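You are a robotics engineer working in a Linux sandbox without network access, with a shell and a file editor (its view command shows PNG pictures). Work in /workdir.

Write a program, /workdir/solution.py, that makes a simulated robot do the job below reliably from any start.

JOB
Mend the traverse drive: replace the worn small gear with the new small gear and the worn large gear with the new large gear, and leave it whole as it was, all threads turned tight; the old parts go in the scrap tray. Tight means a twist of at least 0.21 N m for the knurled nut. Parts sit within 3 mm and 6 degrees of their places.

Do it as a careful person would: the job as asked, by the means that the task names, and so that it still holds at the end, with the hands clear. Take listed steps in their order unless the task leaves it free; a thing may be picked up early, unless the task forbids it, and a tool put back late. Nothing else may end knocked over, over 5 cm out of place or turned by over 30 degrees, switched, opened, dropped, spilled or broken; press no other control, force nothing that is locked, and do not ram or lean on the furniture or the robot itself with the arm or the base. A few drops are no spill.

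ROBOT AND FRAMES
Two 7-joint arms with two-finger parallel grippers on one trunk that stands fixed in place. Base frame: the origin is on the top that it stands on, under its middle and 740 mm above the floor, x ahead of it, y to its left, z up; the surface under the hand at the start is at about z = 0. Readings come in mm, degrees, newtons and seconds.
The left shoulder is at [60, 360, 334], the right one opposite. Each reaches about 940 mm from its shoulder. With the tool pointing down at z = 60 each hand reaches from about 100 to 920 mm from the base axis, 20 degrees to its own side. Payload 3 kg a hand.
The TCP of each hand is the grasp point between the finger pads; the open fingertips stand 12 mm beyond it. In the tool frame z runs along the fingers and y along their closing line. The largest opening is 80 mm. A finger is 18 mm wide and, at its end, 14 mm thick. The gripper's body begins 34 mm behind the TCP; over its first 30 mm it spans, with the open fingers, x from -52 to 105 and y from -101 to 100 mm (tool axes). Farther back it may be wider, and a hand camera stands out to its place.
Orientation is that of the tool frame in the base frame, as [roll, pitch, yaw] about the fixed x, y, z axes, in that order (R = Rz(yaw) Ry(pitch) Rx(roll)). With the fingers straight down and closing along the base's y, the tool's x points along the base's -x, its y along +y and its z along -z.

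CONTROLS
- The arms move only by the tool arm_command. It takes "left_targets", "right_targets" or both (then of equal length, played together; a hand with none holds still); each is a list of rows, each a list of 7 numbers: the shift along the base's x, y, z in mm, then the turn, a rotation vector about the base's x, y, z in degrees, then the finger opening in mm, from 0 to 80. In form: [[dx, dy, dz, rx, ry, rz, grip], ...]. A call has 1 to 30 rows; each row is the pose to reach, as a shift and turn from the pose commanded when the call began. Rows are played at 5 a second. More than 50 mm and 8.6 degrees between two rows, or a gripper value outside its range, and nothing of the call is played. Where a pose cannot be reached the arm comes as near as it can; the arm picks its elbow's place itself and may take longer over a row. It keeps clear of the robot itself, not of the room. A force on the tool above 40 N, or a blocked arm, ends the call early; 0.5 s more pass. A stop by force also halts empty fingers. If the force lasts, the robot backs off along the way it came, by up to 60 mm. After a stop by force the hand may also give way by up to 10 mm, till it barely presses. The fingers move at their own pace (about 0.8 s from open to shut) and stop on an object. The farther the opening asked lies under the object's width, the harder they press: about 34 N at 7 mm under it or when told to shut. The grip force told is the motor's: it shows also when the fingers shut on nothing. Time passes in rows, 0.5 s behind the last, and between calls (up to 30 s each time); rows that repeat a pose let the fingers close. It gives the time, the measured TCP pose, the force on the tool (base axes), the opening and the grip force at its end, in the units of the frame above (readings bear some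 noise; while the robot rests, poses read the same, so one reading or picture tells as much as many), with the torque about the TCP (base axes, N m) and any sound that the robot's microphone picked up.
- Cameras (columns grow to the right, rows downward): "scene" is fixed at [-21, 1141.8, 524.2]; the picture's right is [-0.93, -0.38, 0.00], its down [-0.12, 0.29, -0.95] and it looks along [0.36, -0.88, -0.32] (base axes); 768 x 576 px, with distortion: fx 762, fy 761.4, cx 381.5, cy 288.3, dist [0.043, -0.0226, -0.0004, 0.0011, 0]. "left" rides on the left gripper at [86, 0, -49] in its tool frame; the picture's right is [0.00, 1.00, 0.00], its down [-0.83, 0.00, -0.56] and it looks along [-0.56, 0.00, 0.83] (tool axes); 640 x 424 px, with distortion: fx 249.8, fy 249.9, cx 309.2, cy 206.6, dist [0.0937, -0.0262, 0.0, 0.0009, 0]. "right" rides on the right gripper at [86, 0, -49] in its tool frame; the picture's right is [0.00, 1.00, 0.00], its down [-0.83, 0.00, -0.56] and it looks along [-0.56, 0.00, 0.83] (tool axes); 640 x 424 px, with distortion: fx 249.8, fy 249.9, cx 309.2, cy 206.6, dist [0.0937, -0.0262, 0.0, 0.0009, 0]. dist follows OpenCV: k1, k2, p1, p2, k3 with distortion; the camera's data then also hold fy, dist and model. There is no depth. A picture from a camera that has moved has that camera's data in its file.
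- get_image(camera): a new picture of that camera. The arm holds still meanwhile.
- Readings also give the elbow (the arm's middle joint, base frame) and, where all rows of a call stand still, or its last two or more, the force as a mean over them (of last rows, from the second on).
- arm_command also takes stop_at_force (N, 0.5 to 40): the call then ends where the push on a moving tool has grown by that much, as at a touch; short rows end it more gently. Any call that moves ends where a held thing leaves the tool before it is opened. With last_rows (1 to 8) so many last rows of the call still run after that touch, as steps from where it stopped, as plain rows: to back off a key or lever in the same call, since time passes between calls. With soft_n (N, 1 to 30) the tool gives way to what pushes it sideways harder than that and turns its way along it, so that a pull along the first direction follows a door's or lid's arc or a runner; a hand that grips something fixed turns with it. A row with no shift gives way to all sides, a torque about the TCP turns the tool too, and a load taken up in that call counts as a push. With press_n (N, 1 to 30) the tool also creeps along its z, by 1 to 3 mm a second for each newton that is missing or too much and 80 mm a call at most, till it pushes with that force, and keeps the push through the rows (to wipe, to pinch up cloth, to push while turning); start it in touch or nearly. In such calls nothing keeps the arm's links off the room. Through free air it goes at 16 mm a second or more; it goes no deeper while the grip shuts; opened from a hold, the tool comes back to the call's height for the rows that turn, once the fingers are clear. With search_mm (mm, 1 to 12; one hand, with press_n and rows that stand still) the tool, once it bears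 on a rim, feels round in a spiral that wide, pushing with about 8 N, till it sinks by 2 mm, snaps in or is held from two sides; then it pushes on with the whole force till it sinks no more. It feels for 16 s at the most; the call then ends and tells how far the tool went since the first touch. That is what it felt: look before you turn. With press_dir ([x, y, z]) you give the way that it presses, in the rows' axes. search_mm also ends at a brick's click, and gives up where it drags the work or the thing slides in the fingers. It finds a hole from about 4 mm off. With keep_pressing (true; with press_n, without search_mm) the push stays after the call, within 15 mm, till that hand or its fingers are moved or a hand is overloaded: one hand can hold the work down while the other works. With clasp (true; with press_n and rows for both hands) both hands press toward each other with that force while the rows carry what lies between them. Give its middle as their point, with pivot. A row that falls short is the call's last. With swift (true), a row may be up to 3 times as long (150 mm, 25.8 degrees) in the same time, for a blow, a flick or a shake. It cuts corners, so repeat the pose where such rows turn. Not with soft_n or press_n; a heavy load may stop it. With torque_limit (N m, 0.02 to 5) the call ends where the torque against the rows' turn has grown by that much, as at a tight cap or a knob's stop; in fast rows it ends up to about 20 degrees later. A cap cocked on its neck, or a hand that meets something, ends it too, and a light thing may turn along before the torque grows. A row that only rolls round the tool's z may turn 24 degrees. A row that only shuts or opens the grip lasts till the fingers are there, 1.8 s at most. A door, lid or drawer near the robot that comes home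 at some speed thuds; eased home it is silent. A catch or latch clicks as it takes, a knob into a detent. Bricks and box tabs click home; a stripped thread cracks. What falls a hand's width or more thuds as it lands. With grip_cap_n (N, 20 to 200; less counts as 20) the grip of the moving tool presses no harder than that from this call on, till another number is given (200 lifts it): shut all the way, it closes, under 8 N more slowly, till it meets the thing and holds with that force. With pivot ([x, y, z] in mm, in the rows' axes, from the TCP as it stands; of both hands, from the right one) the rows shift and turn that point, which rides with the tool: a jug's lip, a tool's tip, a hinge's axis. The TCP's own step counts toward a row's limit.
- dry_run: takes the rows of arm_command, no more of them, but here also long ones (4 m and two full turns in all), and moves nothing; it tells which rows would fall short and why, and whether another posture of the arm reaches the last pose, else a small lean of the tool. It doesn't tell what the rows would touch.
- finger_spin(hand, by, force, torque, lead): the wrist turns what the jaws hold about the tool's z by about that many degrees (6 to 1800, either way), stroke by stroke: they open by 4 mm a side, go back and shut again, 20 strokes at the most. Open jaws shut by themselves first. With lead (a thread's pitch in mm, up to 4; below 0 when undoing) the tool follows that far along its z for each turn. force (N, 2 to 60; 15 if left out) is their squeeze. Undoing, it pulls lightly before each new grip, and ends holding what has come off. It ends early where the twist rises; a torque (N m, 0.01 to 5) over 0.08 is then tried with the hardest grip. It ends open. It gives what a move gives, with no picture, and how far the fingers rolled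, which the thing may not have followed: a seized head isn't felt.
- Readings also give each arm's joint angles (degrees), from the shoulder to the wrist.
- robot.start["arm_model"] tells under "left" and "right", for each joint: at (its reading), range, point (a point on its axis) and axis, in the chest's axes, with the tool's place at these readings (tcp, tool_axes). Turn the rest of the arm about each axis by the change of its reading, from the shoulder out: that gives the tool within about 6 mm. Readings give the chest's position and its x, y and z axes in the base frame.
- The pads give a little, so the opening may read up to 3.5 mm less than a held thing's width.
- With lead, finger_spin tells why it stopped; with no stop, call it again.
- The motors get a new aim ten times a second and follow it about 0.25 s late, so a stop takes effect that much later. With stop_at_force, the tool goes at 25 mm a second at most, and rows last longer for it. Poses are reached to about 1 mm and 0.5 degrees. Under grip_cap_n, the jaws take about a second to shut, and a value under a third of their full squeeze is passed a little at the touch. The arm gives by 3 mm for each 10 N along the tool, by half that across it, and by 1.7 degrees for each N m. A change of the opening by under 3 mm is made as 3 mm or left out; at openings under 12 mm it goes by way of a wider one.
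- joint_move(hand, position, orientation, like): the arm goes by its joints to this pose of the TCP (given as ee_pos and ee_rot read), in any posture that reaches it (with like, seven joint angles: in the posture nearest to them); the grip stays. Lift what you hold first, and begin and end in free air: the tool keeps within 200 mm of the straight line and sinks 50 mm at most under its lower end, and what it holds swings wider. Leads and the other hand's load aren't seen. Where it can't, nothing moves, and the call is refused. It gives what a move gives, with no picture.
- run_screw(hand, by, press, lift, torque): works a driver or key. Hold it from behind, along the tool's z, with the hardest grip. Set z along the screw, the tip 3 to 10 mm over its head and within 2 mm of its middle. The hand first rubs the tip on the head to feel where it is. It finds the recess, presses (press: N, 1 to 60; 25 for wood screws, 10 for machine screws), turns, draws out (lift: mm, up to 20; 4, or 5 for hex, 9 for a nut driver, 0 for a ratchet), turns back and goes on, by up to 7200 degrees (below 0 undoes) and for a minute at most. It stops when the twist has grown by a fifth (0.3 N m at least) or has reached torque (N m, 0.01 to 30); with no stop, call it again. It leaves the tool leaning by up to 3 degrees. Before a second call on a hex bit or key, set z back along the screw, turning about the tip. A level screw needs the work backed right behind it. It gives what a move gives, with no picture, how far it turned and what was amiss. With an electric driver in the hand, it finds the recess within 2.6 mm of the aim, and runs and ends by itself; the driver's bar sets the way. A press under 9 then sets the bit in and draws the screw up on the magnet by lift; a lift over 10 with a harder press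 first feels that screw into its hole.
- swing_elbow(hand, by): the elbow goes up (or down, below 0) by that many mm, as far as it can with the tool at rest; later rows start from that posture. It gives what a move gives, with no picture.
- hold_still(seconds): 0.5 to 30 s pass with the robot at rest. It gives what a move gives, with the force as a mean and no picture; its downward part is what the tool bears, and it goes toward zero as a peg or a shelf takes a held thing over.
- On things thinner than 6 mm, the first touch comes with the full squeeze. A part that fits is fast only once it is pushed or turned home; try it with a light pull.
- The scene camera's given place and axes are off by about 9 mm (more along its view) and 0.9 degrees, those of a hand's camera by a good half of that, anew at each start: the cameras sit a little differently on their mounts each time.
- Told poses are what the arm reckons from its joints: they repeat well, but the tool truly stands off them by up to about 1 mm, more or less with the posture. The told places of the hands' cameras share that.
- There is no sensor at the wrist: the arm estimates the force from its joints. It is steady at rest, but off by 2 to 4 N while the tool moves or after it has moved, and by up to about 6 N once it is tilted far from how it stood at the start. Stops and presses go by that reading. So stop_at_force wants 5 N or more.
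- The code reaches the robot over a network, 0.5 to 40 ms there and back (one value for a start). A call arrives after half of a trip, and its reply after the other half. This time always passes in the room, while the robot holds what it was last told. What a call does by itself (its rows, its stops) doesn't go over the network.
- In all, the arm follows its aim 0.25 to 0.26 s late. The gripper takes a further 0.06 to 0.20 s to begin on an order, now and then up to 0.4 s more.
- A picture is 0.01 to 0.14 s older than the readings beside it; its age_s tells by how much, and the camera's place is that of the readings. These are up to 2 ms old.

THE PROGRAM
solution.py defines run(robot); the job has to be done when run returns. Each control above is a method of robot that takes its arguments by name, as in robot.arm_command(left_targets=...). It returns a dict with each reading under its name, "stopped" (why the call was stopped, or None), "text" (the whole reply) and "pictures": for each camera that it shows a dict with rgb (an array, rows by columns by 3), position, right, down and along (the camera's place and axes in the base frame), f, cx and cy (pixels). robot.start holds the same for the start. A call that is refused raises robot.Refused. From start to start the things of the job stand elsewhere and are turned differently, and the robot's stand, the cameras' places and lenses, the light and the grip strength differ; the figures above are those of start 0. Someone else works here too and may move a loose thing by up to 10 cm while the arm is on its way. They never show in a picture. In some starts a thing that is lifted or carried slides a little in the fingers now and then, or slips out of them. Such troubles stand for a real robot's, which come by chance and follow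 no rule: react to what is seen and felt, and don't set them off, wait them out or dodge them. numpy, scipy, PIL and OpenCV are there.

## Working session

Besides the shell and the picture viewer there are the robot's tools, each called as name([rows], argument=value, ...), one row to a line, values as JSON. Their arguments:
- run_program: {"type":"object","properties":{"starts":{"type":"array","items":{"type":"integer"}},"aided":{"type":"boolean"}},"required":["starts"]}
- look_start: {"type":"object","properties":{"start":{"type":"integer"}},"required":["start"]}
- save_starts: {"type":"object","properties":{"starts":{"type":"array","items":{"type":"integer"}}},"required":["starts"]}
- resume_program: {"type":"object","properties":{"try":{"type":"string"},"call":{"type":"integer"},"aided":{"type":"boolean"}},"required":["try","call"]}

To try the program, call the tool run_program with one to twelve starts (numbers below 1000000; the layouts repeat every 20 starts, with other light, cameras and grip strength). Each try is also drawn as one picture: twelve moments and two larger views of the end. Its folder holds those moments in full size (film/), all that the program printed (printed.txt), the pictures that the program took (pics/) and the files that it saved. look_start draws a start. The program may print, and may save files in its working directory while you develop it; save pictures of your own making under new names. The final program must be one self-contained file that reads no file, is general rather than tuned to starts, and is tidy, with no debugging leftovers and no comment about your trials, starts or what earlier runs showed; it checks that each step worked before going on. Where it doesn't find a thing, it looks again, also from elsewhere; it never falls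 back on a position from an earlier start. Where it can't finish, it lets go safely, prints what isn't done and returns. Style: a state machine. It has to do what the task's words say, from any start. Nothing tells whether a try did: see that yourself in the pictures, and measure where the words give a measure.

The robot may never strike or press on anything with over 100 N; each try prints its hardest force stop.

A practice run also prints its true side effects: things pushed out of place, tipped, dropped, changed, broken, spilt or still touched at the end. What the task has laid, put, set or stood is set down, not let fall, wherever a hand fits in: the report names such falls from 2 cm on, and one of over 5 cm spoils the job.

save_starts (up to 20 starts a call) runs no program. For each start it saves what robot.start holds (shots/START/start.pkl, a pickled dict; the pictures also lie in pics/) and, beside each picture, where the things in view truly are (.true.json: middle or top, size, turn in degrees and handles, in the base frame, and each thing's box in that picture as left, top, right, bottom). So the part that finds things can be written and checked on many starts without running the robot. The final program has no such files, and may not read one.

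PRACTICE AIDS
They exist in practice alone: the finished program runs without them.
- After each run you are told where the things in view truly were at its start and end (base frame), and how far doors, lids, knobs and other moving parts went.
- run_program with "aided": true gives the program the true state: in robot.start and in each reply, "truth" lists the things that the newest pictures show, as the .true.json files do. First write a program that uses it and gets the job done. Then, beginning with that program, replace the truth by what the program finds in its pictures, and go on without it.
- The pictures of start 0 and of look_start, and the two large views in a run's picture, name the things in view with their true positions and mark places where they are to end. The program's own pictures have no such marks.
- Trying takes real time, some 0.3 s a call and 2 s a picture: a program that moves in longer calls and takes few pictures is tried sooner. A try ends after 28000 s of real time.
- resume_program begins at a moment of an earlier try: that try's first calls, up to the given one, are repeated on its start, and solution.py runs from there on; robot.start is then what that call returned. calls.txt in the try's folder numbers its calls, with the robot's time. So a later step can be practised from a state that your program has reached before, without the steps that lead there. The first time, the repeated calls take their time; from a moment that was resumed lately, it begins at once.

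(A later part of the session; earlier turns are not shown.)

```bash
cd /workdir && ls && wc -l src/*.py && cat src/a_core.py src/b_view.py
```

```text
__pycache__
build.sh
dev
lay.py
old
pics
runs
shots
solution.py
src
start0
  221 src/a_core.py
  251 src/b_view.py
   97 src/c_parts.py
  105 src/d_find.py
  122 src/e_bench.py
  263 src/f_hand.py
  520 src/g_job.py
 1579 total
"""Mends the traverse drive: swaps the two worn gears for the new ones and closes the drive again.

Lengths are in mm, angles in degrees, forces in N, all in the robot's base frame unless a name says otherwise.
"""
import contextlib
import copy
import itertools
from dataclasses import dataclass, replace
from enum import Enum, auto

import cv2
import numpy as np
from scipy.optimize import least_squares
from scipy.spatial import cKDTree
from scipy.spatial.transform import Rotation

# ---------------------------------------------------------------- geometry

UP = np.array([0.0, 0.0, 1.0])


def turn(rotvec):
    return Rotation.from_rotvec(np.asarray(rotvec, float), degrees=True).as_matrix()


def rotvec_of(matrix):
    return Rotation.from_matrix(matrix).as_rotvec(degrees=True)


def yawed(angle):
    return turn([0, 0, angle])


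def wrap(angle):
    return (angle + 180) % 360 - 180


def bearing(vector):
    return float(np.degrees(np.arctan2(vector[1], vector[0])))


def apart(a, b):
    """Distance of two places as seen from above."""
    return float(np.hypot(a[0] - b[0], a[1] - b[1]))


def leaning_to(axis):
    """The least rotation that takes the vertical to the given axis."""
    pivot = np.cross(UP, axis)
    angle = np.degrees(np.arctan2(np.linalg.norm(pivot), axis[2]))
    return turn(pivot / np.linalg.norm(pivot) * angle if np.linalg.norm(pivot) > 1e-9 else [angle, 0, 0])


def pointing_down(heading, tilt=0.0):
    """Tool axes with the camera on the side of the heading; a tilt leans the body away from that side."""
    return yawed(heading) @ turn([180, 0, 0]) @ turn([0, tilt, 0])


def heading_of(tool_axes):
    return bearing(tool_axes[:, 1]) + 90


class Pose:
    def __init__(self, p=(0, 0, 0), R=None):
        self.p = np.array(p, float)
        self.R = np.eye(3) if R is None else R

    def __call__(self, points):
        return np.asarray(points, float) @ self.R.T + self.p

    def __mul__(self, other):
        return Pose(self(other.p), self.R @ other.R)

    def inv(self):
        return Pose(-self.R.T @ self.p, self.R.T)

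    def shifted(self, by):
        return Pose(self.p + by, self.R)

    def at_height(self, z):
        return Pose([self.p[0], self.p[1], z], self.R)

    def nudged(self, step):
        """Shifted by step[:3] and turned about its own origin by step[3:]."""
        return Pose(self.p + step[:3], turn(step[3:]) @ self.R)

    def is_near(self, other, distance, angle):
        return np.linalg.norm(self.p - other.p) < distance and np.linalg.norm(rotvec_of(self.R @ other.R.T)) < angle

    @property
    def axis(self):
        return self.R[:, 2]

    @property
    def tilt(self):
        return float(np.degrees(np.arccos(np.clip(self.R[2, 2], -1, 1))))

    @property
    def yaw(self):
        return bearing(self.R[:, 0])


class Box:
    def __init__(self, xs, ys, zs):
        spans = np.array([xs, ys, zs], float)
        self.middle, self.half = spans.mean(1), np.abs(spans[:, 1] - spans[:, 0]) / 2

    def distance(self, points):
        excess = np.abs(points - self.middle) - self.half
        return np.linalg.norm(np.maximum(excess, 0), axis=-1) + np.minimum(excess.max(-1), 0)

    def skin(self, pitch):
        lines = [np.linspace(m - h, m + h, int(2 * h / pitch) + 2) for m, h in zip(self.middle, self.half)]
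        points = np.array(list(itertools.product(*lines)))
        return points[self.distance(points) > -1e-6]


class Cylinder:
    def __init__(self, radius, zs, x=0.0, y=0.0):
        self.radius, self.middle, self.half = radius, np.array([x, y, np.mean(zs)]), abs(zs[1] - zs[0]) / 2

    def distance(self, points):
        q = points - self.middle
        across, along = np.hypot(q[..., 0], q[..., 1]) - self.radius, np.abs(q[..., 2]) - self.half
        return np.hypot(np.maximum(across, 0), np.maximum(along, 0)) + np.minimum(np.maximum(across, along), 0)

    def skin(self, pitch):
        angles = np.linspace(0, 2 * np.pi, int(2 * np.pi * self.radius / pitch) + 8, endpoint=False)
        heights = np.linspace(-self.half, self.half, int(2 * self.half / pitch) + 2)
        return self.middle + [[self.radius * np.cos(a), self.radius * np.sin(a), z] for z in heights for a in angles]


class Placed:
    """A solid at a pose."""

    def __init__(self, solid, pose):
        self.solid, self.pose, self.back = solid, pose, pose.inv()

    def distance(self, points):
        return self.solid.distance(self.back(points))

    def skin(self, pitch):
        return self.pose(self.solid.skin(pitch))


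@dataclass
class Edge:
    """A line on a thing at which a colour channel falls in the outward direction."""
    points: np.ndarray
    along: np.ndarray
    outward: np.ndarray
    channel: str
    weight: float = 1.0
    outline: bool = False  # shows only where the wall under it faces away from the camera

    def placed(self, pose):
        return replace(self, points=pose(self.points), along=self.along @ pose.R.T, outward=self.outward @ pose.R.T)


def circle(radius, z, channel, x=0.0, y=0.0, count=24, hole=False, **rest):
    angles = np.linspace(0, 2 * np.pi, count, endpoint=False)
    radial = np.c_[np.cos(angles), np.sin(angles), np.zeros(count)]
    return Edge(radial * radius + [x, y, z], np.cross(UP, radial), -radial if hole else radial, channel, **rest)


def rectangle(xs, ys, z, channel, count=6, **rest):
    corners = np.array([[xs[0], ys[0], z], [xs[1], ys[0], z], [xs[1], ys[1], z], [xs[0], ys[1], z]], float)
    shares = np.linspace(0.15, 0.85, count)[:, None]
    sides = [(a, b - a) for a, b in zip(corners, np.roll(corners, -1, 0))]
    along = np.vstack([np.tile(d / np.linalg.norm(d), (count, 1)) for _, d in sides])
    return Edge(np.vstack([a + shares * d for a, d in sides]), along, np.cross(along, UP), channel, **rest)


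@dataclass
class Patch:
    """Points on a thing that have a colour, or (with a weight below 0) points beside it that don't."""
    points: np.ndarray
    colour: str
    weight: float = 1.0

    def placed(self, pose):
        return replace(self, points=pose(self.points))


def ring(radius, z, x=0.0, y=0.0, count=12):
    return circle(radius, z, "", x, y, count).points


def frame(xs, ys, z, count=7):
    return rectangle(xs, ys, z, "", count).points


class Shape:
    """What a thing looks like and the room it takes, in its own frame."""

    def __init__(self, solids, edges=(), patches=()):
        self.solids, self.edges, self.patches = list(solids), list(edges), list(patches)
        self._skins = {}

    def distance(self, points):
        return np.min([solid.distance(points) for solid in self.solids], axis=0)

    def skins(self, pitch):
        """Points spread over the surface of each solid."""
        if pitch not in self._skins:
            self._skins[pitch] = [solid.skin(pitch) for solid in self.solids]
        return self._skins[pitch]

    def skin(self, pitch):
        return np.vstack(self.skins(pitch))

    def joined(self, others):
        """This shape with others, each given with its pose."""
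        whole = Shape(self.solids, self.edges, self.patches)
        for shape, pose in others:
            whole.solids += [Placed(solid, pose) for solid in shape.solids]
            whole.edges += [edge.placed(pose) for edge in shape.edges]
            whole.patches += [patch.placed(pose) for patch in shape.patches]
        return whole


# ---------------------------------------------------------------- pictures

TABLE_RGB = np.array([100.0, 130.0, 170.0])
CHANNELS = {"light": [0.4, 0.5, 0.1], "red": [1, -0.5, -0.5], "yellow": [0.5, 0.5, -1], "teal": [-1, 1, 0],
            "grey": [1, -1, 0], "brown": [1.2, 1.2, -1.8]}
COLOURS = {  # spans of red over blue and of red over green, and the least brightness
    "table": ((0.36, 0.77), (0.55, 0.89), 30), "white": ((0.8, 1.09), (0.86, 1.05), 70),
    "wood": ((1.12, 1.6), (1.0, 1.25), 70), "teal": ((0.0, 0.35), (0.0, 0.48), 30),
    "red": ((2.2, 999), (2.1, 999), 25), "yellow": ((2.2, 999), (0.9, 1.32), 60),
    "brown": ((2.0, 999), (1.1, 2.0), 25)}


def tool_pose(reading, side):
    angles = Rotation.from_euler("xyz", reading[side + "_ee_rot"], degrees=True)
    return Pose(reading[side + "_ee_pos"], angles.as_matrix())


class View:
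    """A hand camera's picture, balanced on the table's colour, with where it was taken from."""

    def __init__(self, picture, tool, opening, mount):
        self.tool, self.opening, self.mount = tool, opening, mount
        axes = Rotation.from_matrix(np.column_stack([picture[k] for k in ("right", "down", "along")]))
        self.told = Pose(picture["position"], axes.as_matrix())
        self.focal = np.array([picture["f"], picture.get("fy", picture["f"])], float)
        self.centre = np.array([picture["cx"], picture["cy"]], float)
        self.lens = np.array(picture.get("dist", np.zeros(5)), float)
        rgb = cv2.GaussianBlur(np.asarray(picture["rgb"], np.float32), (0, 0), 0.7)
        red, green, blue = (rgb[..., k] + 1 for k in range(3))
        table = (red > 0.4 * blue) & (red < 0.85 * blue) & (green > 0.62 * blue) & (green < 0.93 * blue) & (blue > 50)
        self.rgb = rgb * (TABLE_RGB / np.median(rgb[table], axis=0) if table.sum() > 2000 else 1)
        self.rgb = self.rgb.astype(np.float32)
        self.size = np.array(rgb.shape[1::-1])
        self._channels, self._masks = {}, {}
        self.place_camera(mount)

    def place_camera(self, mount):
        """Takes the camera to sit off its told place by the given pose."""
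        self.mount, self.camera = mount, self.told * mount
        self.hidden = self.cover(finger_shape(self.opening), self.tool, margin=3)

    def without(self, things, margin=3):
        """This view with some things blanked out, each given as shape and pose."""
        view = copy.copy(self)
        for shape, pose in things:
            view.hidden = view.hidden | self.cover(shape, pose, margin)
        return view

    def from_tool(self):
        """This view with the tool's frame in place of the base frame."""
        view = copy.copy(self)
        view.camera = self.tool.inv() * self.camera
        return view

    def channel(self, name):
        if name not in self._channels:
            self._channels[name] = self.rgb @ np.array(CHANNELS[name], np.float32)
        return self._channels[name]

    def mask(self, colour):
        if colour not in self._masks:
            over_blue, over_green, least = COLOURS[colour]
            red, green, blue = (self.rgb[..., k] + 2 for k in range(3))
            self._masks[colour] = ((over_blue[0] * blue < red) & (red < over_blue[1] * blue)
                                   & (over_green[0] * green < red) & (red < over_green[1] * green)
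                                   & (self.rgb.max(-1) > least)).astype(np.float32)
        return self._masks[colour]

    def project(self, points, camera=None):
        q = (camera or self.camera).inv()(points)
        xy = q[..., :2] / np.maximum(q[..., 2:], 1.0)
        x, y = xy[..., 0], xy[..., 1]
        r2 = np.minimum(x * x + y * y, 3.0)
        k1, k2, p1, p2, k3 = self.lens
        scale = 1 + r2 * (k1 + r2 * (k2 + r2 * k3))
        bent = np.stack([x * scale + 2 * p1 * x * y + p2 * (r2 + 2 * x * x),
                         y * scale + p1 * (r2 + 2 * y * y) + 2 * p2 * x * y], -1)
        return np.clip(bent * self.focal + self.centre, -3000, 3000)

    def on_plane(self, pixel, z):
        """The point at that height which the pixel shows."""
        matrix = np.array([[self.focal[0], 0, self.centre[0]], [0, self.focal[1], self.centre[1]], [0, 0, 1]])
        xy = cv2.undistortPoints(np.array([[pixel]], float), matrix, self.lens)[0, 0]
        ray = self.camera.R @ np.r_[xy, 1]
        return self.camera.p + ray * (z - self.camera.p[2]) / min(ray[2], -1e-3)

    def scale_at(self, point):
        """Pixels to the mm."""
        return self.focal[0] / max(self.camera.inv()(point)[2], 10.0)

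    def sample(self, image, pixels):
        flat = np.asarray(pixels, np.float32).reshape(-1, 2)
        rows = np.resize(flat, (len(flat) // 512 + 1, 512, 2))
        values = cv2.remap(image, rows, None, cv2.INTER_LINEAR, borderMode=cv2.BORDER_REPLICATE)
        return values.reshape(-1, *image.shape[2:])[:len(flat)].reshape(pixels.shape[:-1] + image.shape[2:])

    def shows(self, pixels):
        """Which pixels lie in the picture and are not hidden."""
        inside = np.all((pixels > 2) & (pixels < self.size - 3), axis=-1)
        return inside & (self.sample(self.hidden, pixels) == 0)

    def cover(self, shape, pose, margin=0):
        """The mask of the pixels that a shape covers."""
        mask = np.zeros(self.size[::-1], np.uint8)
        for skin in shape.skins(25.0):
            points = pose(skin)
            points = points[self.camera.inv()(points)[:, 2] > 15]
            if len(points) > 2:
                cv2.fillConvexPoly(mask, cv2.convexHull(np.round(self.project(points)).astype(np.int32)), 1)
        return cv2.dilate(mask, np.ones((2 * margin + 1,) * 2, np.uint8)) if margin else mask


class Trace:
    """The edges of a shape that one view can show, and where the picture has them."""

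    def __init__(self, view, shape, pose):
        self.view = view
        eye = pose.inv()(view.camera.p)
        stack = {k: np.vstack([getattr(e, k) for e in shape.edges]) for k in ("points", "along", "outward")}
        owner = np.concatenate([[k] * len(e.points) for k, e in enumerate(shape.edges)])
        to_eye = eye - stack["points"]
        to_eye /= np.linalg.norm(to_eye, axis=1, keepdims=True)
        sight = stack["points"][:, None] + to_eye[:, None] * np.geomspace(2.5, 70, 16)[:, None]
        keep = (to_eye[:, 2] > 0.15) & (shape.distance(sight).min(1) > 0.2)
        facing = np.sum(to_eye * stack["outward"], 1) > 0.03
        keep &= ~(np.array([e.outline for e in shape.edges])[owner] & facing)
        keep &= view.shows(view.project(pose(stack["points"])))
        self.points, along, outward, self.owner = (a[keep] for a in (*stack.values(), owner))
        self.pixels = view.project(pose(self.points))
        tangent = view.project(pose(self.points + 0.2 * along)) - self.pixels
        self.normal = tangent[:, ::-1] * [1, -1] / (np.linalg.norm(tangent, axis=1, keepdims=True) + 1e-9)
        side = view.project(pose(self.points + 0.2 * outward)) - self.pixels
        self.normal *= np.where(np.sum(side * self.normal, 1) < 0, -1, 1)[:, None]
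        self.channels = np.array([e.channel for e in shape.edges])[self.owner]
        self.weight = np.array([e.weight for e in shape.edges])[self.owner]
        self.found = self.strength = None

    def fall(self, pixels):
        """How much each point's channel falls across the edge, at pixels[point, ...]."""
        fall = np.zeros(pixels.shape[:-1], np.float32)
        normal = self.normal.reshape((-1,) + (1,) * (pixels.ndim - 2) + (2,))
        for name in set(self.channels):
            rows, image = self.channels == name, self.view.channel(name)
            fall[rows] = (self.view.sample(image, pixels[rows] - normal[rows])
                          - self.view.sample(image, pixels[rows] + normal[rows]))
        return fall

    def slide(self, reach):
        """Shifts the whole trace in the picture to where it fits best, and tells how well it does."""
        if not len(self.points):
            return 0.0
        steps = np.arange(-reach, reach + 0.1, 1.5)
        shifts = np.array(list(itertools.product(steps, steps)))
        score = self.weight @ np.tanh(self.fall(self.pixels[:, None] + shifts) / 25)
        self.pixels = self.pixels + shifts[score.argmax()]
        return float(score.max() / self.weight.sum())

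    def snap(self, reach):
        """Looks for each point's edge along its normal."""
        steps = np.arange(-reach - 0.5, reach + 0.6, 0.5)
        fall = self.fall(self.pixels[:, None] + steps[:, None] * self.normal[:, None])
        peak = (fall[:, 1:-1] >= fall[:, :-2]) & (fall[:, 1:-1] > fall[:, 2:])
        best = np.argmax(peak * fall[:, 1:-1] * np.exp(-0.5 * (steps[1:-1] / reach) ** 2), axis=1)
        rows = np.arange(len(best))
        before, top, after = (fall[rows, best + k] for k in range(3))
        offset = steps[best + 1] + np.clip(0.25 * (before - after) / np.minimum(before - 2 * top + after, -1e-6), -1, 1)
        self.found = self.pixels + offset[:, None] * self.normal
        self.strength = np.where(peak[rows, best], np.clip((top - 3) / 15, 0, 1), 0)

    def misses(self, pose, camera=None):
        return np.sum((self.view.project(pose(self.points), camera) - self.found) * self.normal, 1)

    def residuals(self, pose, camera=None):
        return self.misses(pose, camera) * self.strength * np.sqrt(self.weight)

    def support(self, pose):
        """The weight of the points whose edge lies where the pose puts it."""
        return float(np.sum(self.weight * self.strength * (np.abs(self.misses(pose)) < 1.0)))


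def solve(residuals, count):
    """The parameters that make the residuals least; gross ones count for little."""
    def softened(x):
        measured, priors = residuals(x)
        return np.r_[np.sign(measured) * 0.7 * np.sqrt(np.log1p((measured / 0.7) ** 2)), priors]
    return least_squares(softened, np.zeros(count), method="lm", max_nfev=12 * count).x


def fit(shape, pose, views, spread, slide=0.0, reaches=(4, 2.5, 1.5)):
    """Fits a shape's edges to views. spread: how far (x, y, z, three turns) may lie off the pose; 0 holds one fast.

    Gives the pose and the share of the edges in sight that agree with it.
    """
    free, spread, step = np.flatnonzero(spread), np.array(spread, float), np.zeros(6)

    def stepped(x):
        total = step.copy()
        total[free] += x
        return total

    def residuals(x):
        total = stepped(x)
        at = pose.nudged(total)
        return np.concatenate([trace.residuals(at) for trace in traces]), total[free] / spread[free]

    for round_, reach in enumerate(reaches):
        traces = [trace for trace in (Trace(v, shape, pose.nudged(step)) for v in views) if len(trace.points) > 5]
        if not traces:
            return pose, 0.0
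        for trace in traces:
            if slide and round_ == 0:
                trace.slide(slide)
            trace.snap(reach)
        if len(free):
            step = stepped(solve(residuals, len(free)))
    pose = pose.nudged(step)
    least = 0.4 * sum(edge.weight * len(edge.points) for edge in shape.edges)
    return pose, sum(t.support(pose) for t in traces) / sum(max(t.weight.sum(), least) for t in traces)


def best_fit(shape, seeds, views, spread, slide):
    """The best of the fits from several first guesses; an earlier guess wins a near tie."""
    fits = [fit(shape, seed, views, spread, slide=slide) for seed in seeds]
    return next(entry for entry in fits if entry[1] > max(support for _, support in fits) - 0.04)


def calibrate(shape, pose, views):
    """Finds how a camera truly sits on its mount, and the place of a thing on the table, from views all round it."""
    state = np.zeros(9)

    def unpack(x):
        return Pose().nudged(x[:6]), pose.nudged(np.r_[x[6:8], 0, 0, 0, x[8]])

    def residuals(x):
        mount, at = unpack(state + x)
        priors = (state + x) / [5, 5, 5, 0.5, 0.5, 0.5, 20, 20, 5]
        return np.concatenate([t.residuals(at, t.view.told * mount) for t in traces]), priors

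    for slide, reach in ((21, 5), (6, 4), (0, 2.5), (0, 1.5)):
        traces = [Trace(view, shape, unpack(state)[1]) for view in views]
        for trace in traces:
            if slide:
                trace.slide(slide)
            trace.snap(reach)
        state = state + solve(residuals, 9)
        mount, at = unpack(state)
        for view in views:
            view.place_camera(mount)
    return mount, at, min(t.support(at) / max(t.weight.sum(), 1) for t in traces)
```

```bash
cd /workdir && cat src/c_parts.py src/d_find.py
```

```text
# ---------------------------------------------------------------- the things
# The drive's frame lies on the table under its middle, with y toward the pinion's end.

STUD_Y, SMALL_Y, LARGE_Y, PINION_Y = 94.0, 11.7, -34.5, 46.0
GEAR_Z, BRIDGE_Z, NUT_Z = 18.0, 44.0, 51.0  # where the undersides rest
SHAFT_TOP, STUD_TOP = 52.0, 66.0
THREAD_PITCH, THREAD_LENGTH = 1.25, 8.5

PLATE = Shape(
    [Box((-48, 48), (-122, 122), (0, 13.5)), Cylinder(16, (18, 28), y=PINION_Y), Cylinder(8, (28, 42), y=PINION_Y)]
    + [Cylinder(4, (14, SHAFT_TOP - 2), y=y) for y in (SMALL_Y, LARGE_Y, PINION_Y)]
    + [solid for y in (STUD_Y, -STUD_Y) for solid in (Cylinder(11, (14, 44), y=y), Cylinder(4, (44, STUD_TOP), y=y))],
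    [circle(5, 14.5, "grey", x, y, count=12) for x in (-36, 36) for y in (-107.9, 107.9)]
    + [rectangle((-44, -28), (59.9, 79.9), 14.5, "yellow"),
       rectangle((-47.8, 47.8), (-121.7, 121.7), 11, "teal", count=10, weight=0.3, outline=True)],
    [Patch(np.array([[x, y, 14] for x in (-43, 43) for y in range(-96, 49, 16)], float), "teal"),
     Patch(ring(4, 14, -36, 70, 4), "yellow"), Patch(frame((-58, 58), (-132, 132), 7), "teal", -0.5)])

TRAY = Shape(
    [Box((s * 87, s * 95), (-75, 75), (0, 35)) for s in (-1, 1)]
    + [Box((-95, 95), (s * 67, s * 75), (0, 35)) for s in (-1, 1)],
    [rectangle((-94.6, 94.6), (-74.6, 74.6), 34.4, "red", count=10, outline=True),
     rectangle((-94.8, 94.8), (-74.8, 74.8), 0.5, "red", count=10)],
    [Patch(frame((-92, 92), (-72, 72), 35), "red"), Patch(frame((-92, 92), (-72, 72), 2), "red"),
     Patch(frame((-101, 101), (-81, 81), 35), "red", -0.5), Patch(frame((-101, 101), (-81, 81), 0), "red", -0.5)])
TRAY_FLOOR = 4.0

BOARD = Shape(
    [Box((-85, 85), (-50, 50), (0, 12)), Cylinder(3.5, (12, 24), x=-40), Cylinder(3.5, (12, 24), x=40)],
    patches=[Patch(frame((-82, 82), (-47, 47), 12), "wood"), Patch(frame((-88, 88), (-53, 53), 12), "wood", -0.5)])

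LEAFLET_LEAN = Pose(R=turn([0, 27, 0]))  # its frame lies at the middle of its foot, with x behind it
LEAFLET = Shape(
    [Placed(Box((0, 6), (-210, 210), (0, 300)), LEAFLET_LEAN), Box((0, 193), (-210, 210), (0, 4)),
     Box((135, 193), (-210, 210), (0, 265))],
    patches=[Patch(LEAFLET_LEAN([[0, y, 9] for y in range(-200, 201, 25)]
                                + [[0, y, z] for y in (-202, 202) for z in range(30, 151, 20)]), "white"),
             Patch(np.array([[-9, y, 0] for y in range(-200, 201, 25)], float), "white", -1),
             Patch(LEAFLET_LEAN([[0, y, z] for y in (-220, 220) for z in range(10, 131, 20)]), "white", -1)])


@dataclass
class Kind:
    """A sort of part. Its frame lies at the middle of its underside."""
    shape: Shape
    colour: str
    radius: float  # of the coloured disc by which it is spotted
    grip: tuple  # where the TCP goes
    width: float  # between the jaws
    is_round: bool = True
    held_shape: Shape = None  # if only some of its edges show well between the fingers

    @property
    def opening(self):
        """Of the jaws when they go round it."""
        return self.width + 16


def gear_kind(root, colour, channel):
    solids = [Cylinder(root - 0.5, (0, 9.7)), Cylinder(root + 4, (0, 7)), Cylinder(9.3, (9.7, 23))]
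    bore, hub = circle(4.25, 23.3, channel, count=16, hole=True, weight=2), circle(9.75, 23.3, channel)
    patches = [Patch(ring(root - 3.5, 10), colour), Patch(ring(7, 23.3, count=6), colour)]
    return Kind(Shape(solids, [bore, hub, circle(root, 10, channel, count=48)], patches), colour, root + 1,
                (0, 0, 24), 19.0, held_shape=Shape(solids, [bore, circle(root + 0.3, 10, channel, count=48)]))


NEW_SMALL, NEW_LARGE = (gear_kind(root, "white", "light") for root in (17.7, 23.6))
WORN_SMALL, WORN_LARGE = (gear_kind(root, "brown", "brown") for root in (17.7, 23.6))

NUT = Kind(
    Shape([Cylinder(14.2, (6.5, 15)), Cylinder(9, (0.5, 5))],
          [circle(14.7, 15.65, "red", count=32, outline=True), circle(4.6, 16, "red", count=16, hole=True),
           circle(14.87, 6, "red", count=32), circle(10, 0, "red", count=32)],
          [Patch(ring(10, 16), "red")]),
    "red", 15.0, (0, 0, 15), 29.0)

KNOB_Y = -11.5
BRIDGE = Kind(
    Shape([Box((-16, 16), (-110, 110), (0, 6.8)), Box((-9, 9), (KNOB_Y - 10, KNOB_Y + 10), (7, 26))],
          [circle(4.6, 7.35, "light", y=y, count=12, hole=True) for y in (SMALL_Y, LARGE_Y, PINION_Y, STUD_Y, -STUD_Y)]
          + [rectangle((-13.9, 13.9), (60.3, 77.9), 7.35, "yellow"),
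             rectangle((-16.2, 16.2), (-110, 110), 7.35, "light", count=10, weight=0.5)],
          [Patch(ring(6, 7, y=69, count=8), "yellow"), Patch(frame((-12, 12), (-106, 106), 7), "table", -0.5),
           Patch(frame((-22, 22), (-116, 116), 3), "table", 0.25)]),
    "yellow", 9.0, (0, KNOB_Y, 22), 20.0, is_round=False)


def finger_shape(opening):
    """The two fingers, in the tool's frame."""
    inner = opening / 2
    return Shape([Box((-half, half), (s * (inner + near), s * (inner + far)), zs) for s in (-1, 1)
                  for half, near, far, zs in ((9, -1, 14, (-10, 12)), (10, 7, 20, (-24, -8)), (11, 10, 27, (-45, -22)))])


GRIPPER_BODY = Shape([Box((-56, 109), (-105, 105), (-125, -31)), Cylinder(75, (-330, -125))])


# ---------------------------------------------------------------- finding things


def match(shape, views, guess, reach, yaws):
    """Lays a shape's colour patches over views, near a guessed pose. Gives the best pose and a score up to 1."""
    centre, yaws, best = guess.p, guess.yaw + np.array(yaws, float), -1.0
    yaw_step = yaws[1] - yaws[0] if len(yaws) > 1 else 0.0
    count = int(np.clip(reach / 4, 4, 12))
    for _ in range(3):
        steps = np.linspace(-reach, reach, 2 * count + 1)
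        places = centre + np.array([[x, y, 0] for x in steps for y in steps])
        turns = np.array([yawed(yaw) for yaw in yaws])
        scores, seen = np.zeros((2, len(yaws), len(places)))
        for patch in shape.patches:
            points = np.einsum("tij,pj->tpi", turns, patch.points)[:, None] + places[:, None]
            for view in views:
                pixels = view.project(points)
                shown = view.shows(pixels)
                scores += patch.weight * np.sum(shown * (2 * view.sample(view.mask(patch.colour), pixels) - 1), -1)
                seen += abs(patch.weight) * shown.sum(-1)
        scores /= max(seen.max(), 0.5 * sum(abs(patch.weight) * len(patch.points) for patch in shape.patches))
        k, j = np.unravel_index(scores.argmax(), scores.shape)
        centre, yaw, best = places[j], yaws[k], float(scores.max())
        reach, count, yaw_step = 1.4 * reach / count, 4, yaw_step / 3
        yaws = yaw + yaw_step * np.arange(-3, 4)
    return Pose(centre, yawed(yaw)), best


def blobs(view, colour, z, areas):
    """The middles of the blobs of a colour whose area at that height lies in a span."""
    mask = cv2.morphologyEx(view.mask(colour).astype(np.uint8), cv2.MORPH_OPEN, np.ones((3, 3), np.uint8))
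    mask = cv2.morphologyEx(mask & (view.hidden == 0), cv2.MORPH_CLOSE, np.ones((9, 9), np.uint8))
    _, _, stats, middles = cv2.connectedComponentsWithStats(mask)
    for area, middle in zip(stats[1:, cv2.CC_STAT_AREA], middles[1:]):
        point = view.on_plane(middle, z)
        if areas[0] < area / view.scale_at(point) ** 2 < areas[1] and on_bench(point):
            yield point


def on_bench(point):
    return -20 < point[0] < 780 and abs(point[1]) < 640


def locate(shape, views, colour, z, areas, reach, yaws, least=0.4):
    """The pose of a large thing that stands on the table, or None."""
    seeds = []
    for point in (point for view in views for point in blobs(view, colour, z, areas)):
        if all(apart(point, seed) > reach / 2 for seed in seeds):
            seeds.append(point)
    found = [match(shape, views, Pose([*seed[:2], 0]), reach, yaws) for seed in seeds]
    pose, score = max(found, key=lambda entry: entry[1], default=(None, 0))
    return pose if score > least else None


def coloured_share(shape, pose, view):
    """The share of a shape's patches in sight that have their colour."""
    hits = []
    for patch in (patch for patch in shape.patches if patch.weight > 0.5):
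        pixels = view.project(pose(patch.points))
        hits += list(view.sample(view.mask(patch.colour), pixels)[view.shows(pixels)])
    return float(np.mean(hits)) if len(hits) > 2 else 0.0


def discs(view, kind):
    """The pixels at the middle of the patches that have about a part's colour and size."""
    mask = view.mask(kind.colour).astype(np.uint8) & (view.hidden == 0)
    mask = cv2.morphologyEx(mask, cv2.MORPH_CLOSE, np.ones((3, 3), np.uint8))
    _, labels, stats, middles = cv2.connectedComponentsWithStats(1 - mask, connectivity=4)
    for label, (area, middle) in enumerate(zip(stats[1:, cv2.CC_STAT_AREA], middles[1:]), 1):
        if area < 12 or area < 250 * view.scale_at(view.on_plane(middle, 12)) ** 2:  # a bore or a shadow
            mask[labels == label] = 1
    depth = cv2.distanceTransform(mask, cv2.DIST_L2, 5)
    for _ in range(12):
        row, column = np.unravel_index(depth.argmax(), depth.shape)
        pixels = float(depth[row, column])
        if pixels < 3:
            return
        cv2.circle(depth, (int(column), int(row)), int(1.7 * pixels) + 1, 0, cv2.FILLED)
        point = view.on_plane((column, row), 12)
        if 0.5 < pixels / view.scale_at(point) / kind.radius < 1.7 and on_bench(point):
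            yield column, row


LEANS = [np.eye(3)] + [yawed(way) @ turn([0, tilt, 0]) @ yawed(-way)
                       for tilt, ways in ((15, 6), (28, 10)) for way in np.arange(ways) * 360 / ways]


def sightings(kind, view):
    """The poses at which a view seems to show a loose part, each with its share of agreeing edges."""
    found = []
    for pixel in discs(view, kind):
        if kind.is_round:
            seeds = [Pose(view.on_plane(pixel, z + 11) - 11 * lean[:, 2], lean)
                     for z, leans in (*((z, LEANS[:1]) for z in (0, 13, 28, 51)), (9, LEANS[1:])) for lean in leans]
            seeds = sorted(seeds, key=lambda seed: -Trace(view, kind.shape, seed).slide(6))[:3]
        else:
            mark = view.on_plane(pixel, 7) * [1, 1, 0]
            ways = [Pose(mark - yawed(yaw) @ [0, 69, 0], yawed(yaw)) for yaw in range(0, 360, 20)]
            seeds = [max((match(kind.shape, [view], way, 14, (-7, 0, 7)) for way in ways), key=lambda m: m[1])[0]]
        fits = [fit(kind.shape, seed, [view], (15, 15, 6, 10, 10, 0 if kind.is_round else 5), slide=6) for seed in seeds]
        pose, support = max(fits, key=lambda entry: entry[1] - entry[0].tilt / 400)
        found.append((pose, support * min(1.0, coloured_share(kind.shape, pose, view) / 0.6)))
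    return sorted(found, key=lambda entry: -entry[1])
```

```bash
cd /workdir && cat src/e_bench.py src/f_hand.py
```

```text
# ---------------------------------------------------------------- what is known of the bench


class Place(Enum):
    MOUNTED = auto()
    STARTED = auto()  # a nut on its thread, not tight
    HELD = auto()
    LOOSE = auto()
    ASTRAY = auto()  # fallen, or not where it was left
    SCRAPPED = auto()


@dataclass(eq=False)
class Part:
    name: str
    kind: Kind
    seat: Pose  # in the drive's frame
    place: Place
    pose: Pose = None  # where it was last seen, when off the drive

    @property
    def tip(self):
        """The height of the shaft or the studs that it goes onto."""
        return STUD_TOP if self.seat.p[2] > GEAR_Z else SHAFT_TOP


TRUNK = Shape([Cylinder(50, (0, 70)), Cylinder(38, (70, 450))])


class Bench:
    def __init__(self):
        self.drive = self.tray = self.board = self.leaflet = None
        self.overviews, self.taken_spots = [], []
        self.nuts = [Part(f"nut at the {end} end", NUT, Pose([0, y, NUT_Z]), Place.MOUNTED)
                     for end, y in (("far", -STUD_Y), ("pinion's", STUD_Y))]
        self.bridge = Part("bridge", BRIDGE, Pose([0, 0, BRIDGE_Z]), Place.MOUNTED)
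        self.worn = [Part("worn small gear", WORN_SMALL, Pose([0, SMALL_Y, GEAR_Z]), Place.MOUNTED),
                     Part("worn large gear", WORN_LARGE, Pose([0, LARGE_Y, GEAR_Z]), Place.MOUNTED)]
        self.new = [Part("new small gear", NEW_SMALL, Pose([0, SMALL_Y, GEAR_Z]), Place.LOOSE),
                    Part("new large gear", NEW_LARGE, Pose([0, LARGE_Y, GEAR_Z]), Place.LOOSE)]
        self.parts = [*self.nuts, self.bridge, *self.worn, *self.new]

    def assembly(self, but=None):
        """The drive as it now stands."""
        return PLATE.joined((part.kind.shape, part.seat) for part in self.parts
                            if part.place is Place.MOUNTED and part is not but)

    def lying(self, but=None):
        return [part for part in self.parts
                if part.place in (Place.LOOSE, Place.ASTRAY, Place.SCRAPPED) and part.pose and part is not but]

    def obstacles(self, but=None):
        """Points on everything that a hand has to keep off."""
        things = [(TRUNK, Pose()), (self.assembly(but), self.drive), (TRAY, self.tray), (BOARD, self.board),
                  (LEAFLET, self.leaflet)] + [(part.kind.shape, part.pose) for part in self.lying(but)]
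        return np.vstack([pose(shape.skin(14.0 if shape is LEAFLET else 8.0)) for shape, pose in things if pose])

    def uncluttered(self, view, kind=None):
        """A view without the things whose colours could be taken for a part's."""
        things = [(LEAFLET, self.leaflet), (TRAY, self.tray if kind is NUT else None)]
        return view.without([(shape, pose) for shape, pose in things if pose])

    def read_overviews(self):
        """Finds the large things in the overviews."""
        self.leaflet = locate(LEAFLET, self.overviews, "white", 30, (8e3, 3e5), 220, range(-45, 46, 6)) or self.leaflet
        views = [self.uncluttered(view) for view in self.overviews]
        self.drive = self.drive or locate(PLATE, views, "teal", 14, (3e3, 3e4), 45, range(0, 360, 10))
        self.board = locate(BOARD, views, "wood", 12, (6e3, 25e3), 40, range(0, 180, 10)) or self.board
        tray = locate(TRAY, views, "red", 20, (8e3, 6e4), 50, range(0, 180, 10))
        if tray:
            self.tray, _ = fit(TRAY, tray, views, (8, 8, 0, 0, 0, 4), slide=9)

    def spot(self, part, views, least):
        """The poses at which the views show a loose part, the likeliest first."""
        alike = [other for other in self.parts if other is not part and other.kind.colour == part.kind.colour]
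        taken = [self.drive * other.seat for other in alike if other.place is Place.MOUNTED]
        taken += [other.pose for other in alike if other.kind is part.kind and other in self.lying()]
        kinds = [part.kind] + [other.kind for other in alike if other.kind is not part.kind]
        found = [(support, pose, kind) for view in views for kind in kinds
                 for pose, support in sightings(kind, self.uncluttered(view, kind))]
        poses = []
        for support, pose, kind in sorted(found, key=lambda entry: -entry[0]):
            if support > least and all(apart(pose.p, known.p) > 25 for known in taken):
                taken.append(pose)
                poses += [pose] if kind is part.kind else []
        return poses

    def bare(self, points):
        """Which points of the table the overviews show bare."""
        bare = np.zeros(points.shape[:-1], bool)
        for view in self.overviews:
            pixels = view.project(points)
            bare |= view.shows(pixels) & (view.sample(view.mask("table"), pixels) > 0.5)
        return bare

    def free_spots(self, kind):
        """Poses on the bare table with room all round for a part."""
        places = np.array([[x, y, 0] for x in range(140, 581, 20) for y in range(-340, 441, 20)], float)
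        taken = np.vstack([self.obstacles(), *self.taken_spots])
        nearest = cKDTree(taken[taken[:, 2] < 40, :2])
        spots = []
        for yaw in (0,) if kind.is_round else self.drive.yaw + np.arange(0, 360, 30):
            points = places[:, None] + footprint(kind) @ yawed(yaw).T
            free = self.bare(points).all(1) & (nearest.query(points[..., :2])[0].min(1) > 15)
            spots += [Pose(place, yawed(yaw)) for place in places[free]]
        return spots

    def tray_spots(self):
        return [self.tray * Pose([x, y, TRAY_FLOOR]) for x in range(-52, 53, 13) for y in range(-32, 33, 16)]

    def in_tray(self, pose):
        x, y, z = self.tray.inv()(pose.p)
        return abs(x) < 85 and abs(y) < 65 and z < 22


def footprint(kind):
    """Points of the table that have to be bare for a part to be put there."""
    if kind.is_round:
        return np.vstack([ring(kind.radius + 16, 0, count=16), ring(kind.radius / 2, 0, count=6)])
    return np.array([[x, y, 0] for x in (-28, 0, 28) for y in range(-125, 126, 25)], float)


# ---------------------------------------------------------------- the hands

LOAD_Z = 42.0  # of a held part's underside: it clears the tray and all loose things
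CARRY_Z, HIGH_Z = 100.0, 335.0  # of the TCP: a held part clears the drive; the hand clears everything
CAMERA_AT, CAMERA_AXIS = np.array([86.0, 0, -49]), np.array([-0.56, 0, 0.83])
WRIST_MIDDLE = -45.0  # of the last joint's range


class Setback(Exception):
    """A step did not go as it should."""


class OutOfReach(Setback):
    """There is no clear way to where a hand has to go."""


class Hand:
    def __init__(self, robot, side, readings):
        self.robot, self.side, self.readings = robot, side, readings
        self.sign = 1 if side == "left" else -1
        self.shoulder = np.array([60, 360 * self.sign, 0.0])
        self.opening = 80.0
        self.mount = Pose()
        self.drive = None  # the drive's pose as this arm reckons it
        self.part = None  # what it holds
        self.grasped = self.hold = None  # that part's pose in the tool's frame: when it was taken, and now

    def call(self, control, **arguments):
        reply = getattr(self.robot, control)(**arguments)
        self.readings.update({name: value for name, value in reply.items() if name.startswith(("left_", "right_"))})
        return reply

    @property
    def pose(self):
        return tool_pose(self.readings, self.side)

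    @property
    def width(self):
        return self.readings[self.side + "_grip_width"]

    @property
    def joints(self):
        return self.readings[self.side + "_joint angles"]

    def look(self):
        picture = self.call("get_image", camera=self.side)["pictures"][self.side]
        return View(picture, self.pose, self.width, self.mount)

    def past_load(self, view):
        """A view without what the hand holds."""
        return view.without([(self.part.kind.shape, view.tool * self.hold)], margin=6) if self.part else view

    # Planning.

    def azimuth(self, point):
        return bearing(point - self.shoulder)

    def heading_for(self, point, wrist):
        """The heading that puts the last joint at about that angle."""
        return 180 + self.azimuth(point) + self.sign * wrist

    def stretch(self, point):
        """How awkward it is to work at a point: 0 is easy, and from about 3 on it may be out of reach."""
        reach = apart(point, self.shoulder)
        shortfalls = ((390 - reach) / 60, (reach - 680) / 65, (310 - apart(point, (60, -440 * self.sign))) / 25,
                      (190 - apart(point, (0, 0))) / 40)  # own base, full stretch, the other arm's base, the trunk
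        return ((reach - 540) / 400) ** 2 + sum(max(shortfall, 0) ** 2 for shortfall in shortfalls)

    def strain(self, tool):
        """How awkward a pose is; 0 is easy."""
        wrist = wrap(self.sign * (heading_of(tool.R) - self.heading_for(tool.p, WRIST_MIDDLE)))
        return self.stretch(tool.p - 150 * tool.axis) + (max(abs(wrist) - 100, 0) / 30) ** 2

    def shape(self, opening=None, hold=None):
        """The room that the hand takes, in the tool's frame."""
        others = [(finger_shape(self.width if opening is None else opening), Pose())]
        return GRIPPER_BODY.joined(others + ([(self.part.kind.shape, hold)] if hold else []))

    def sweep(self, waypoints, step, degrees):
        """Poses through the waypoints, leg by leg, with the wrist turned whichever way stays in its range."""
        legs, start, wrist = [], self.pose, self.joints[6]
        for goal in waypoints:
            twist = wrap(heading_of(goal.R) - heading_of(start.R))
            wrist += self.sign * (twist - wrap(self.azimuth(goal.p) - self.azimuth(start.p)))
            if abs(wrist - WRIST_MIDDLE) > 180 and abs(twist) > 1:
                unwind = 360 * np.sign(wrist - WRIST_MIDDLE)
                twist, wrist = twist - self.sign * unwind, wrist - unwind
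            swing = rotvec_of(yawed(-twist) @ goal.R @ start.R.T)
            count = max(np.linalg.norm(goal.p - start.p) / step, np.hypot(twist, np.linalg.norm(swing)) / degrees)
            if count > 0.01:
                legs.append([Pose(start.p + (goal.p - start.p) * s, yawed(twist * s) @ turn(swing * s) @ start.R)
                             for s in np.linspace(0, 1, int(count) + 2)[1:]])
                start = goal
        return legs

    def rows(self, poses):
        """Poses as the rows of a call; a turn that passes 180 degrees runs on instead of changing its sign."""
        now, rows, rotvec = self.pose, [], np.zeros(3)
        for pose in poses:
            short = rotvec_of(pose.R @ now.R.T)
            long = short * (1 - 360 / max(np.linalg.norm(short), 1e-9))
            rotvec = short if np.linalg.norm(short - rotvec) <= np.linalg.norm(long - rotvec) else long
            rows.append([*(pose.p - now.p), *rotvec, self.opening])
        return {self.side + "_targets": np.array(rows).tolist()}

    def can_follow(self, waypoints):
        poses = sum(self.sweep(waypoints, 150, 45), [])
        return not poses or "fall short" not in self.call("dry_run", **self.rows(poses[:30]))["text"]

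    def routes(self, goal, middle):
        """Ways to a pose, the plainest first."""
        for z in ([LOAD_Z + self.part.kind.grip[2]] if self.part else []) + [CARRY_Z, 170]:
            start, end = (pose.at_height(max(pose.p[2], z)) for pose in (self.pose, goal))
            yield [start, end, goal]
            yield [start, Pose(start.p, end.R), end, goal]
            yield [start, Pose(end.p, start.R), end, goal]
            yield [start, Pose(middle + z * UP, start.R), Pose(middle + z * UP, end.R), end, goal]
        yield [self.pose.at_height(HIGH_Z), goal.at_height(HIGH_Z), goal]

    def travel(self, goal, bench, then=()):
        """Goes to a pose by a clear way from whose end the poses in then are in reach. Tells if there was one."""
        self.raise_elbow()
        shape, obstacles = self.shape(hold=self.hold), bench.obstacles()
        needed = min(6.0, *(clearance(shape, pose, obstacles) - 0.5 for pose in (self.pose, goal)))
        clear = (route for route in self.routes(goal, bench.drive.p)
                 if all(clearance(shape, pose, obstacles) > needed for leg in self.sweep(route, 20, 10) for pose in leg))
        for route in itertools.islice(clear, 5):
            if self.can_follow([*route, *then]):
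                self.go(*route)
                return True
        return False

    # Moving.

    def play(self, poses, **options):
        """Plays poses as rows. Gives the reason if the arm stopped."""
        for first in range(0, len(poses), 30):
            batch = poses[first:first + 30]
            stopped = self.call("arm_command", **self.rows(batch), **options)["stopped"]
            if self.part and not self.grips(self.part.kind):
                raise Setback(f"the {self.part.name} slipped out of the fingers")
            if stopped:
                return stopped
            if "press_n" not in options and np.linalg.norm(self.pose.p - batch[-1].p) > 9:
                raise Setback(f"the {self.side} arm fell short")
        return None

    def go(self, *waypoints, step=35.0):
        stopped = self.play([pose for leg in self.sweep(waypoints, step, 7.5) for pose in leg + leg[-1:]])
        if stopped:
            raise Setback(f"the {self.side} arm was stopped: {stopped}")

    def settle(self, goal):
        """Comes to a nearby pose as exactly as the arm can."""
        for _ in range(3):
            if not self.pose.is_near(goal, 0.3, 0.25):
                self.go(goal, step=12.0)

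    def feel_to(self, goal, force):
        """Goes slowly to a pose, or till the tool touches. Gives the way that is left, along the move."""
        way = goal.p - self.pose.p
        way /= max(np.linalg.norm(way), 1e-9)
        left = float((goal.p - self.pose.p) @ way)
        for _ in range(4):
            touched = self.play(sum(self.sweep([goal], 2.5, 4.0), []), stop_at_force=force)
            before, left = left, float((goal.p - self.pose.p) @ way)
            if not touched or before - left < 2.5 or left < 2.5:
                break
        return left

    def rise(self, by, way=UP):
        self.go(self.pose.shifted(by * way), step=6.0)

    def twist(self, angles, **options):
        """Turns the held part about the vertical through its middle, to one angle after the other."""
        now, axis = self.pose, Pose((self.pose * self.hold).p)
        self.play([axis * Pose(R=yawed(angle)) * axis.inv() * now for angle in angles], **options)

    def raise_elbow(self):
        if self.readings[self.side + "_elbow"][2] < 480:
            self.call("swing_elbow", hand=self.side, by=200)

    def park(self):
        """Goes from the gate to rest, and there takes the elbow back up if it has come round."""
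        rest = Pose([230, 700 * self.sign, HIGH_Z], pointing_down(180 + 20 * self.sign))
        self.go(rest)
        self.call("swing_elbow", hand=self.side, by=200)
        if abs(self.joints[2]) > 60:
            self.call("joint_move", hand=self.side, position=rest.p.tolist(),
                      orientation=Rotation.from_matrix(rest.R).as_euler("xyz", degrees=True).tolist(),
                      like=[-self.sign * self.azimuth(rest.p), -30, 0, 147, 0, 62, -36])

    def set_fingers(self, opening):
        self.opening = float(np.clip(opening, 0, 80))
        if abs(self.opening - self.width) > 1.5:
            self.call("arm_command", **self.rows([self.pose]))

    def grips(self, kind):
        return kind.width - 4.5 < self.width < kind.width + 3

    def take(self, part, pose):
        """Shuts the fingers on a part that lies at a pose."""
        self.set_fingers(part.kind.width - 7)
        self.call("arm_command", **self.rows([self.pose] * 2))
        if not self.grips(part.kind):
            raise Setback(f"the fingers missed the {part.name}")
        hold = self.pose.inv() * pose
        self.grasped = self.hold = hold.shifted([0, -hold(part.kind.grip)[1], 0])
        self.part, part.place = part, Place.HELD

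    def let_go(self, place):
        """Opens the fingers on the held part, which is then in that place."""
        part, part_pose = self.part, self.pose * self.hold
        self.part = self.grasped = self.hold = None
        part.place, part.pose = place, part_pose
        self.set_fingers(part.kind.opening)
        self.call("arm_command", **self.rows([self.pose]))

    def check_hold(self):
        """Measures how the held part sits in the fingers, in which it may have slid or swung. Gives the view."""
        view, kind = self.look(), self.part.kind
        shape, near, down = kind.held_shape or kind.shape, [view.from_tool()], -view.tool.R[2]
        slid = [self.grasped.shifted(by * down) for by in (0, 3, 6, 9)]
        hold, support = best_fit(shape, slid, near, (0.8, 0.5, 3, 0, 1.5, 0), slide=3)
        if support < 0.5:
            swung = [Pose(R=turn([0, swing, 0])) * seed for swing in (-30, -15, 15, 30) for seed in slid[::2]]
            other, its_support = best_fit(shape, swung, near, (2, 0.5, 3, 0, 8, 0), slide=9)
            if its_support > max(0.55, support + 0.15):
                hold, support = other, its_support
        if support > 0.35:
            self.hold = hold
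        return view

    def tool_for(self, target, heading, lean=0):
        """The tool's pose that puts the held part at a pose.

        A round part's own turn follows from the heading, and it may be made to lean on its edge.
        """
        if not self.part.kind.is_round:
            return target * self.hold.inv()
        upright = pointing_down(heading)
        axes = leaning_to(upright @ self.hold.axis).T @ upright @ turn([0, lean, 0])
        lift = self.part.kind.radius * np.sin(np.radians(lean))
        return Pose(target.p + lift * UP - axes @ self.hold.p, axes)

    def gate(self):
        return Pose([410, 400 * self.sign, HIGH_Z], pointing_down(180))


def clearance(shape, tool, obstacles):
    """How far a hand at a pose is from the table and the obstacles, up to 20 mm."""
    near = obstacles[np.sum((obstacles - tool(np.array([25.0, 0, -120]))) ** 2, 1) < 260 ** 2]
    gap = shape.distance(tool.inv()(near)).min() if len(near) else 20.0
    return float(min(gap, tool(shape.skin(200.0))[:, 2].min() + 1.0, 20.0))


def grasp_pose(kind, pose, heading, tilt):
    """The tool's pose on a part; a tilted hand grips higher, so that the fingers' corners stay as high."""
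    lift = max(12 * np.cos(np.radians(tilt)) + 9 * abs(np.sin(np.radians(tilt))) - 12, 0)
    base = leaning_to(pose.axis) if kind.is_round else pose.R
    return Pose(pose(kind.grip) + lift * pose.axis, base @ pointing_down(heading, tilt))
```

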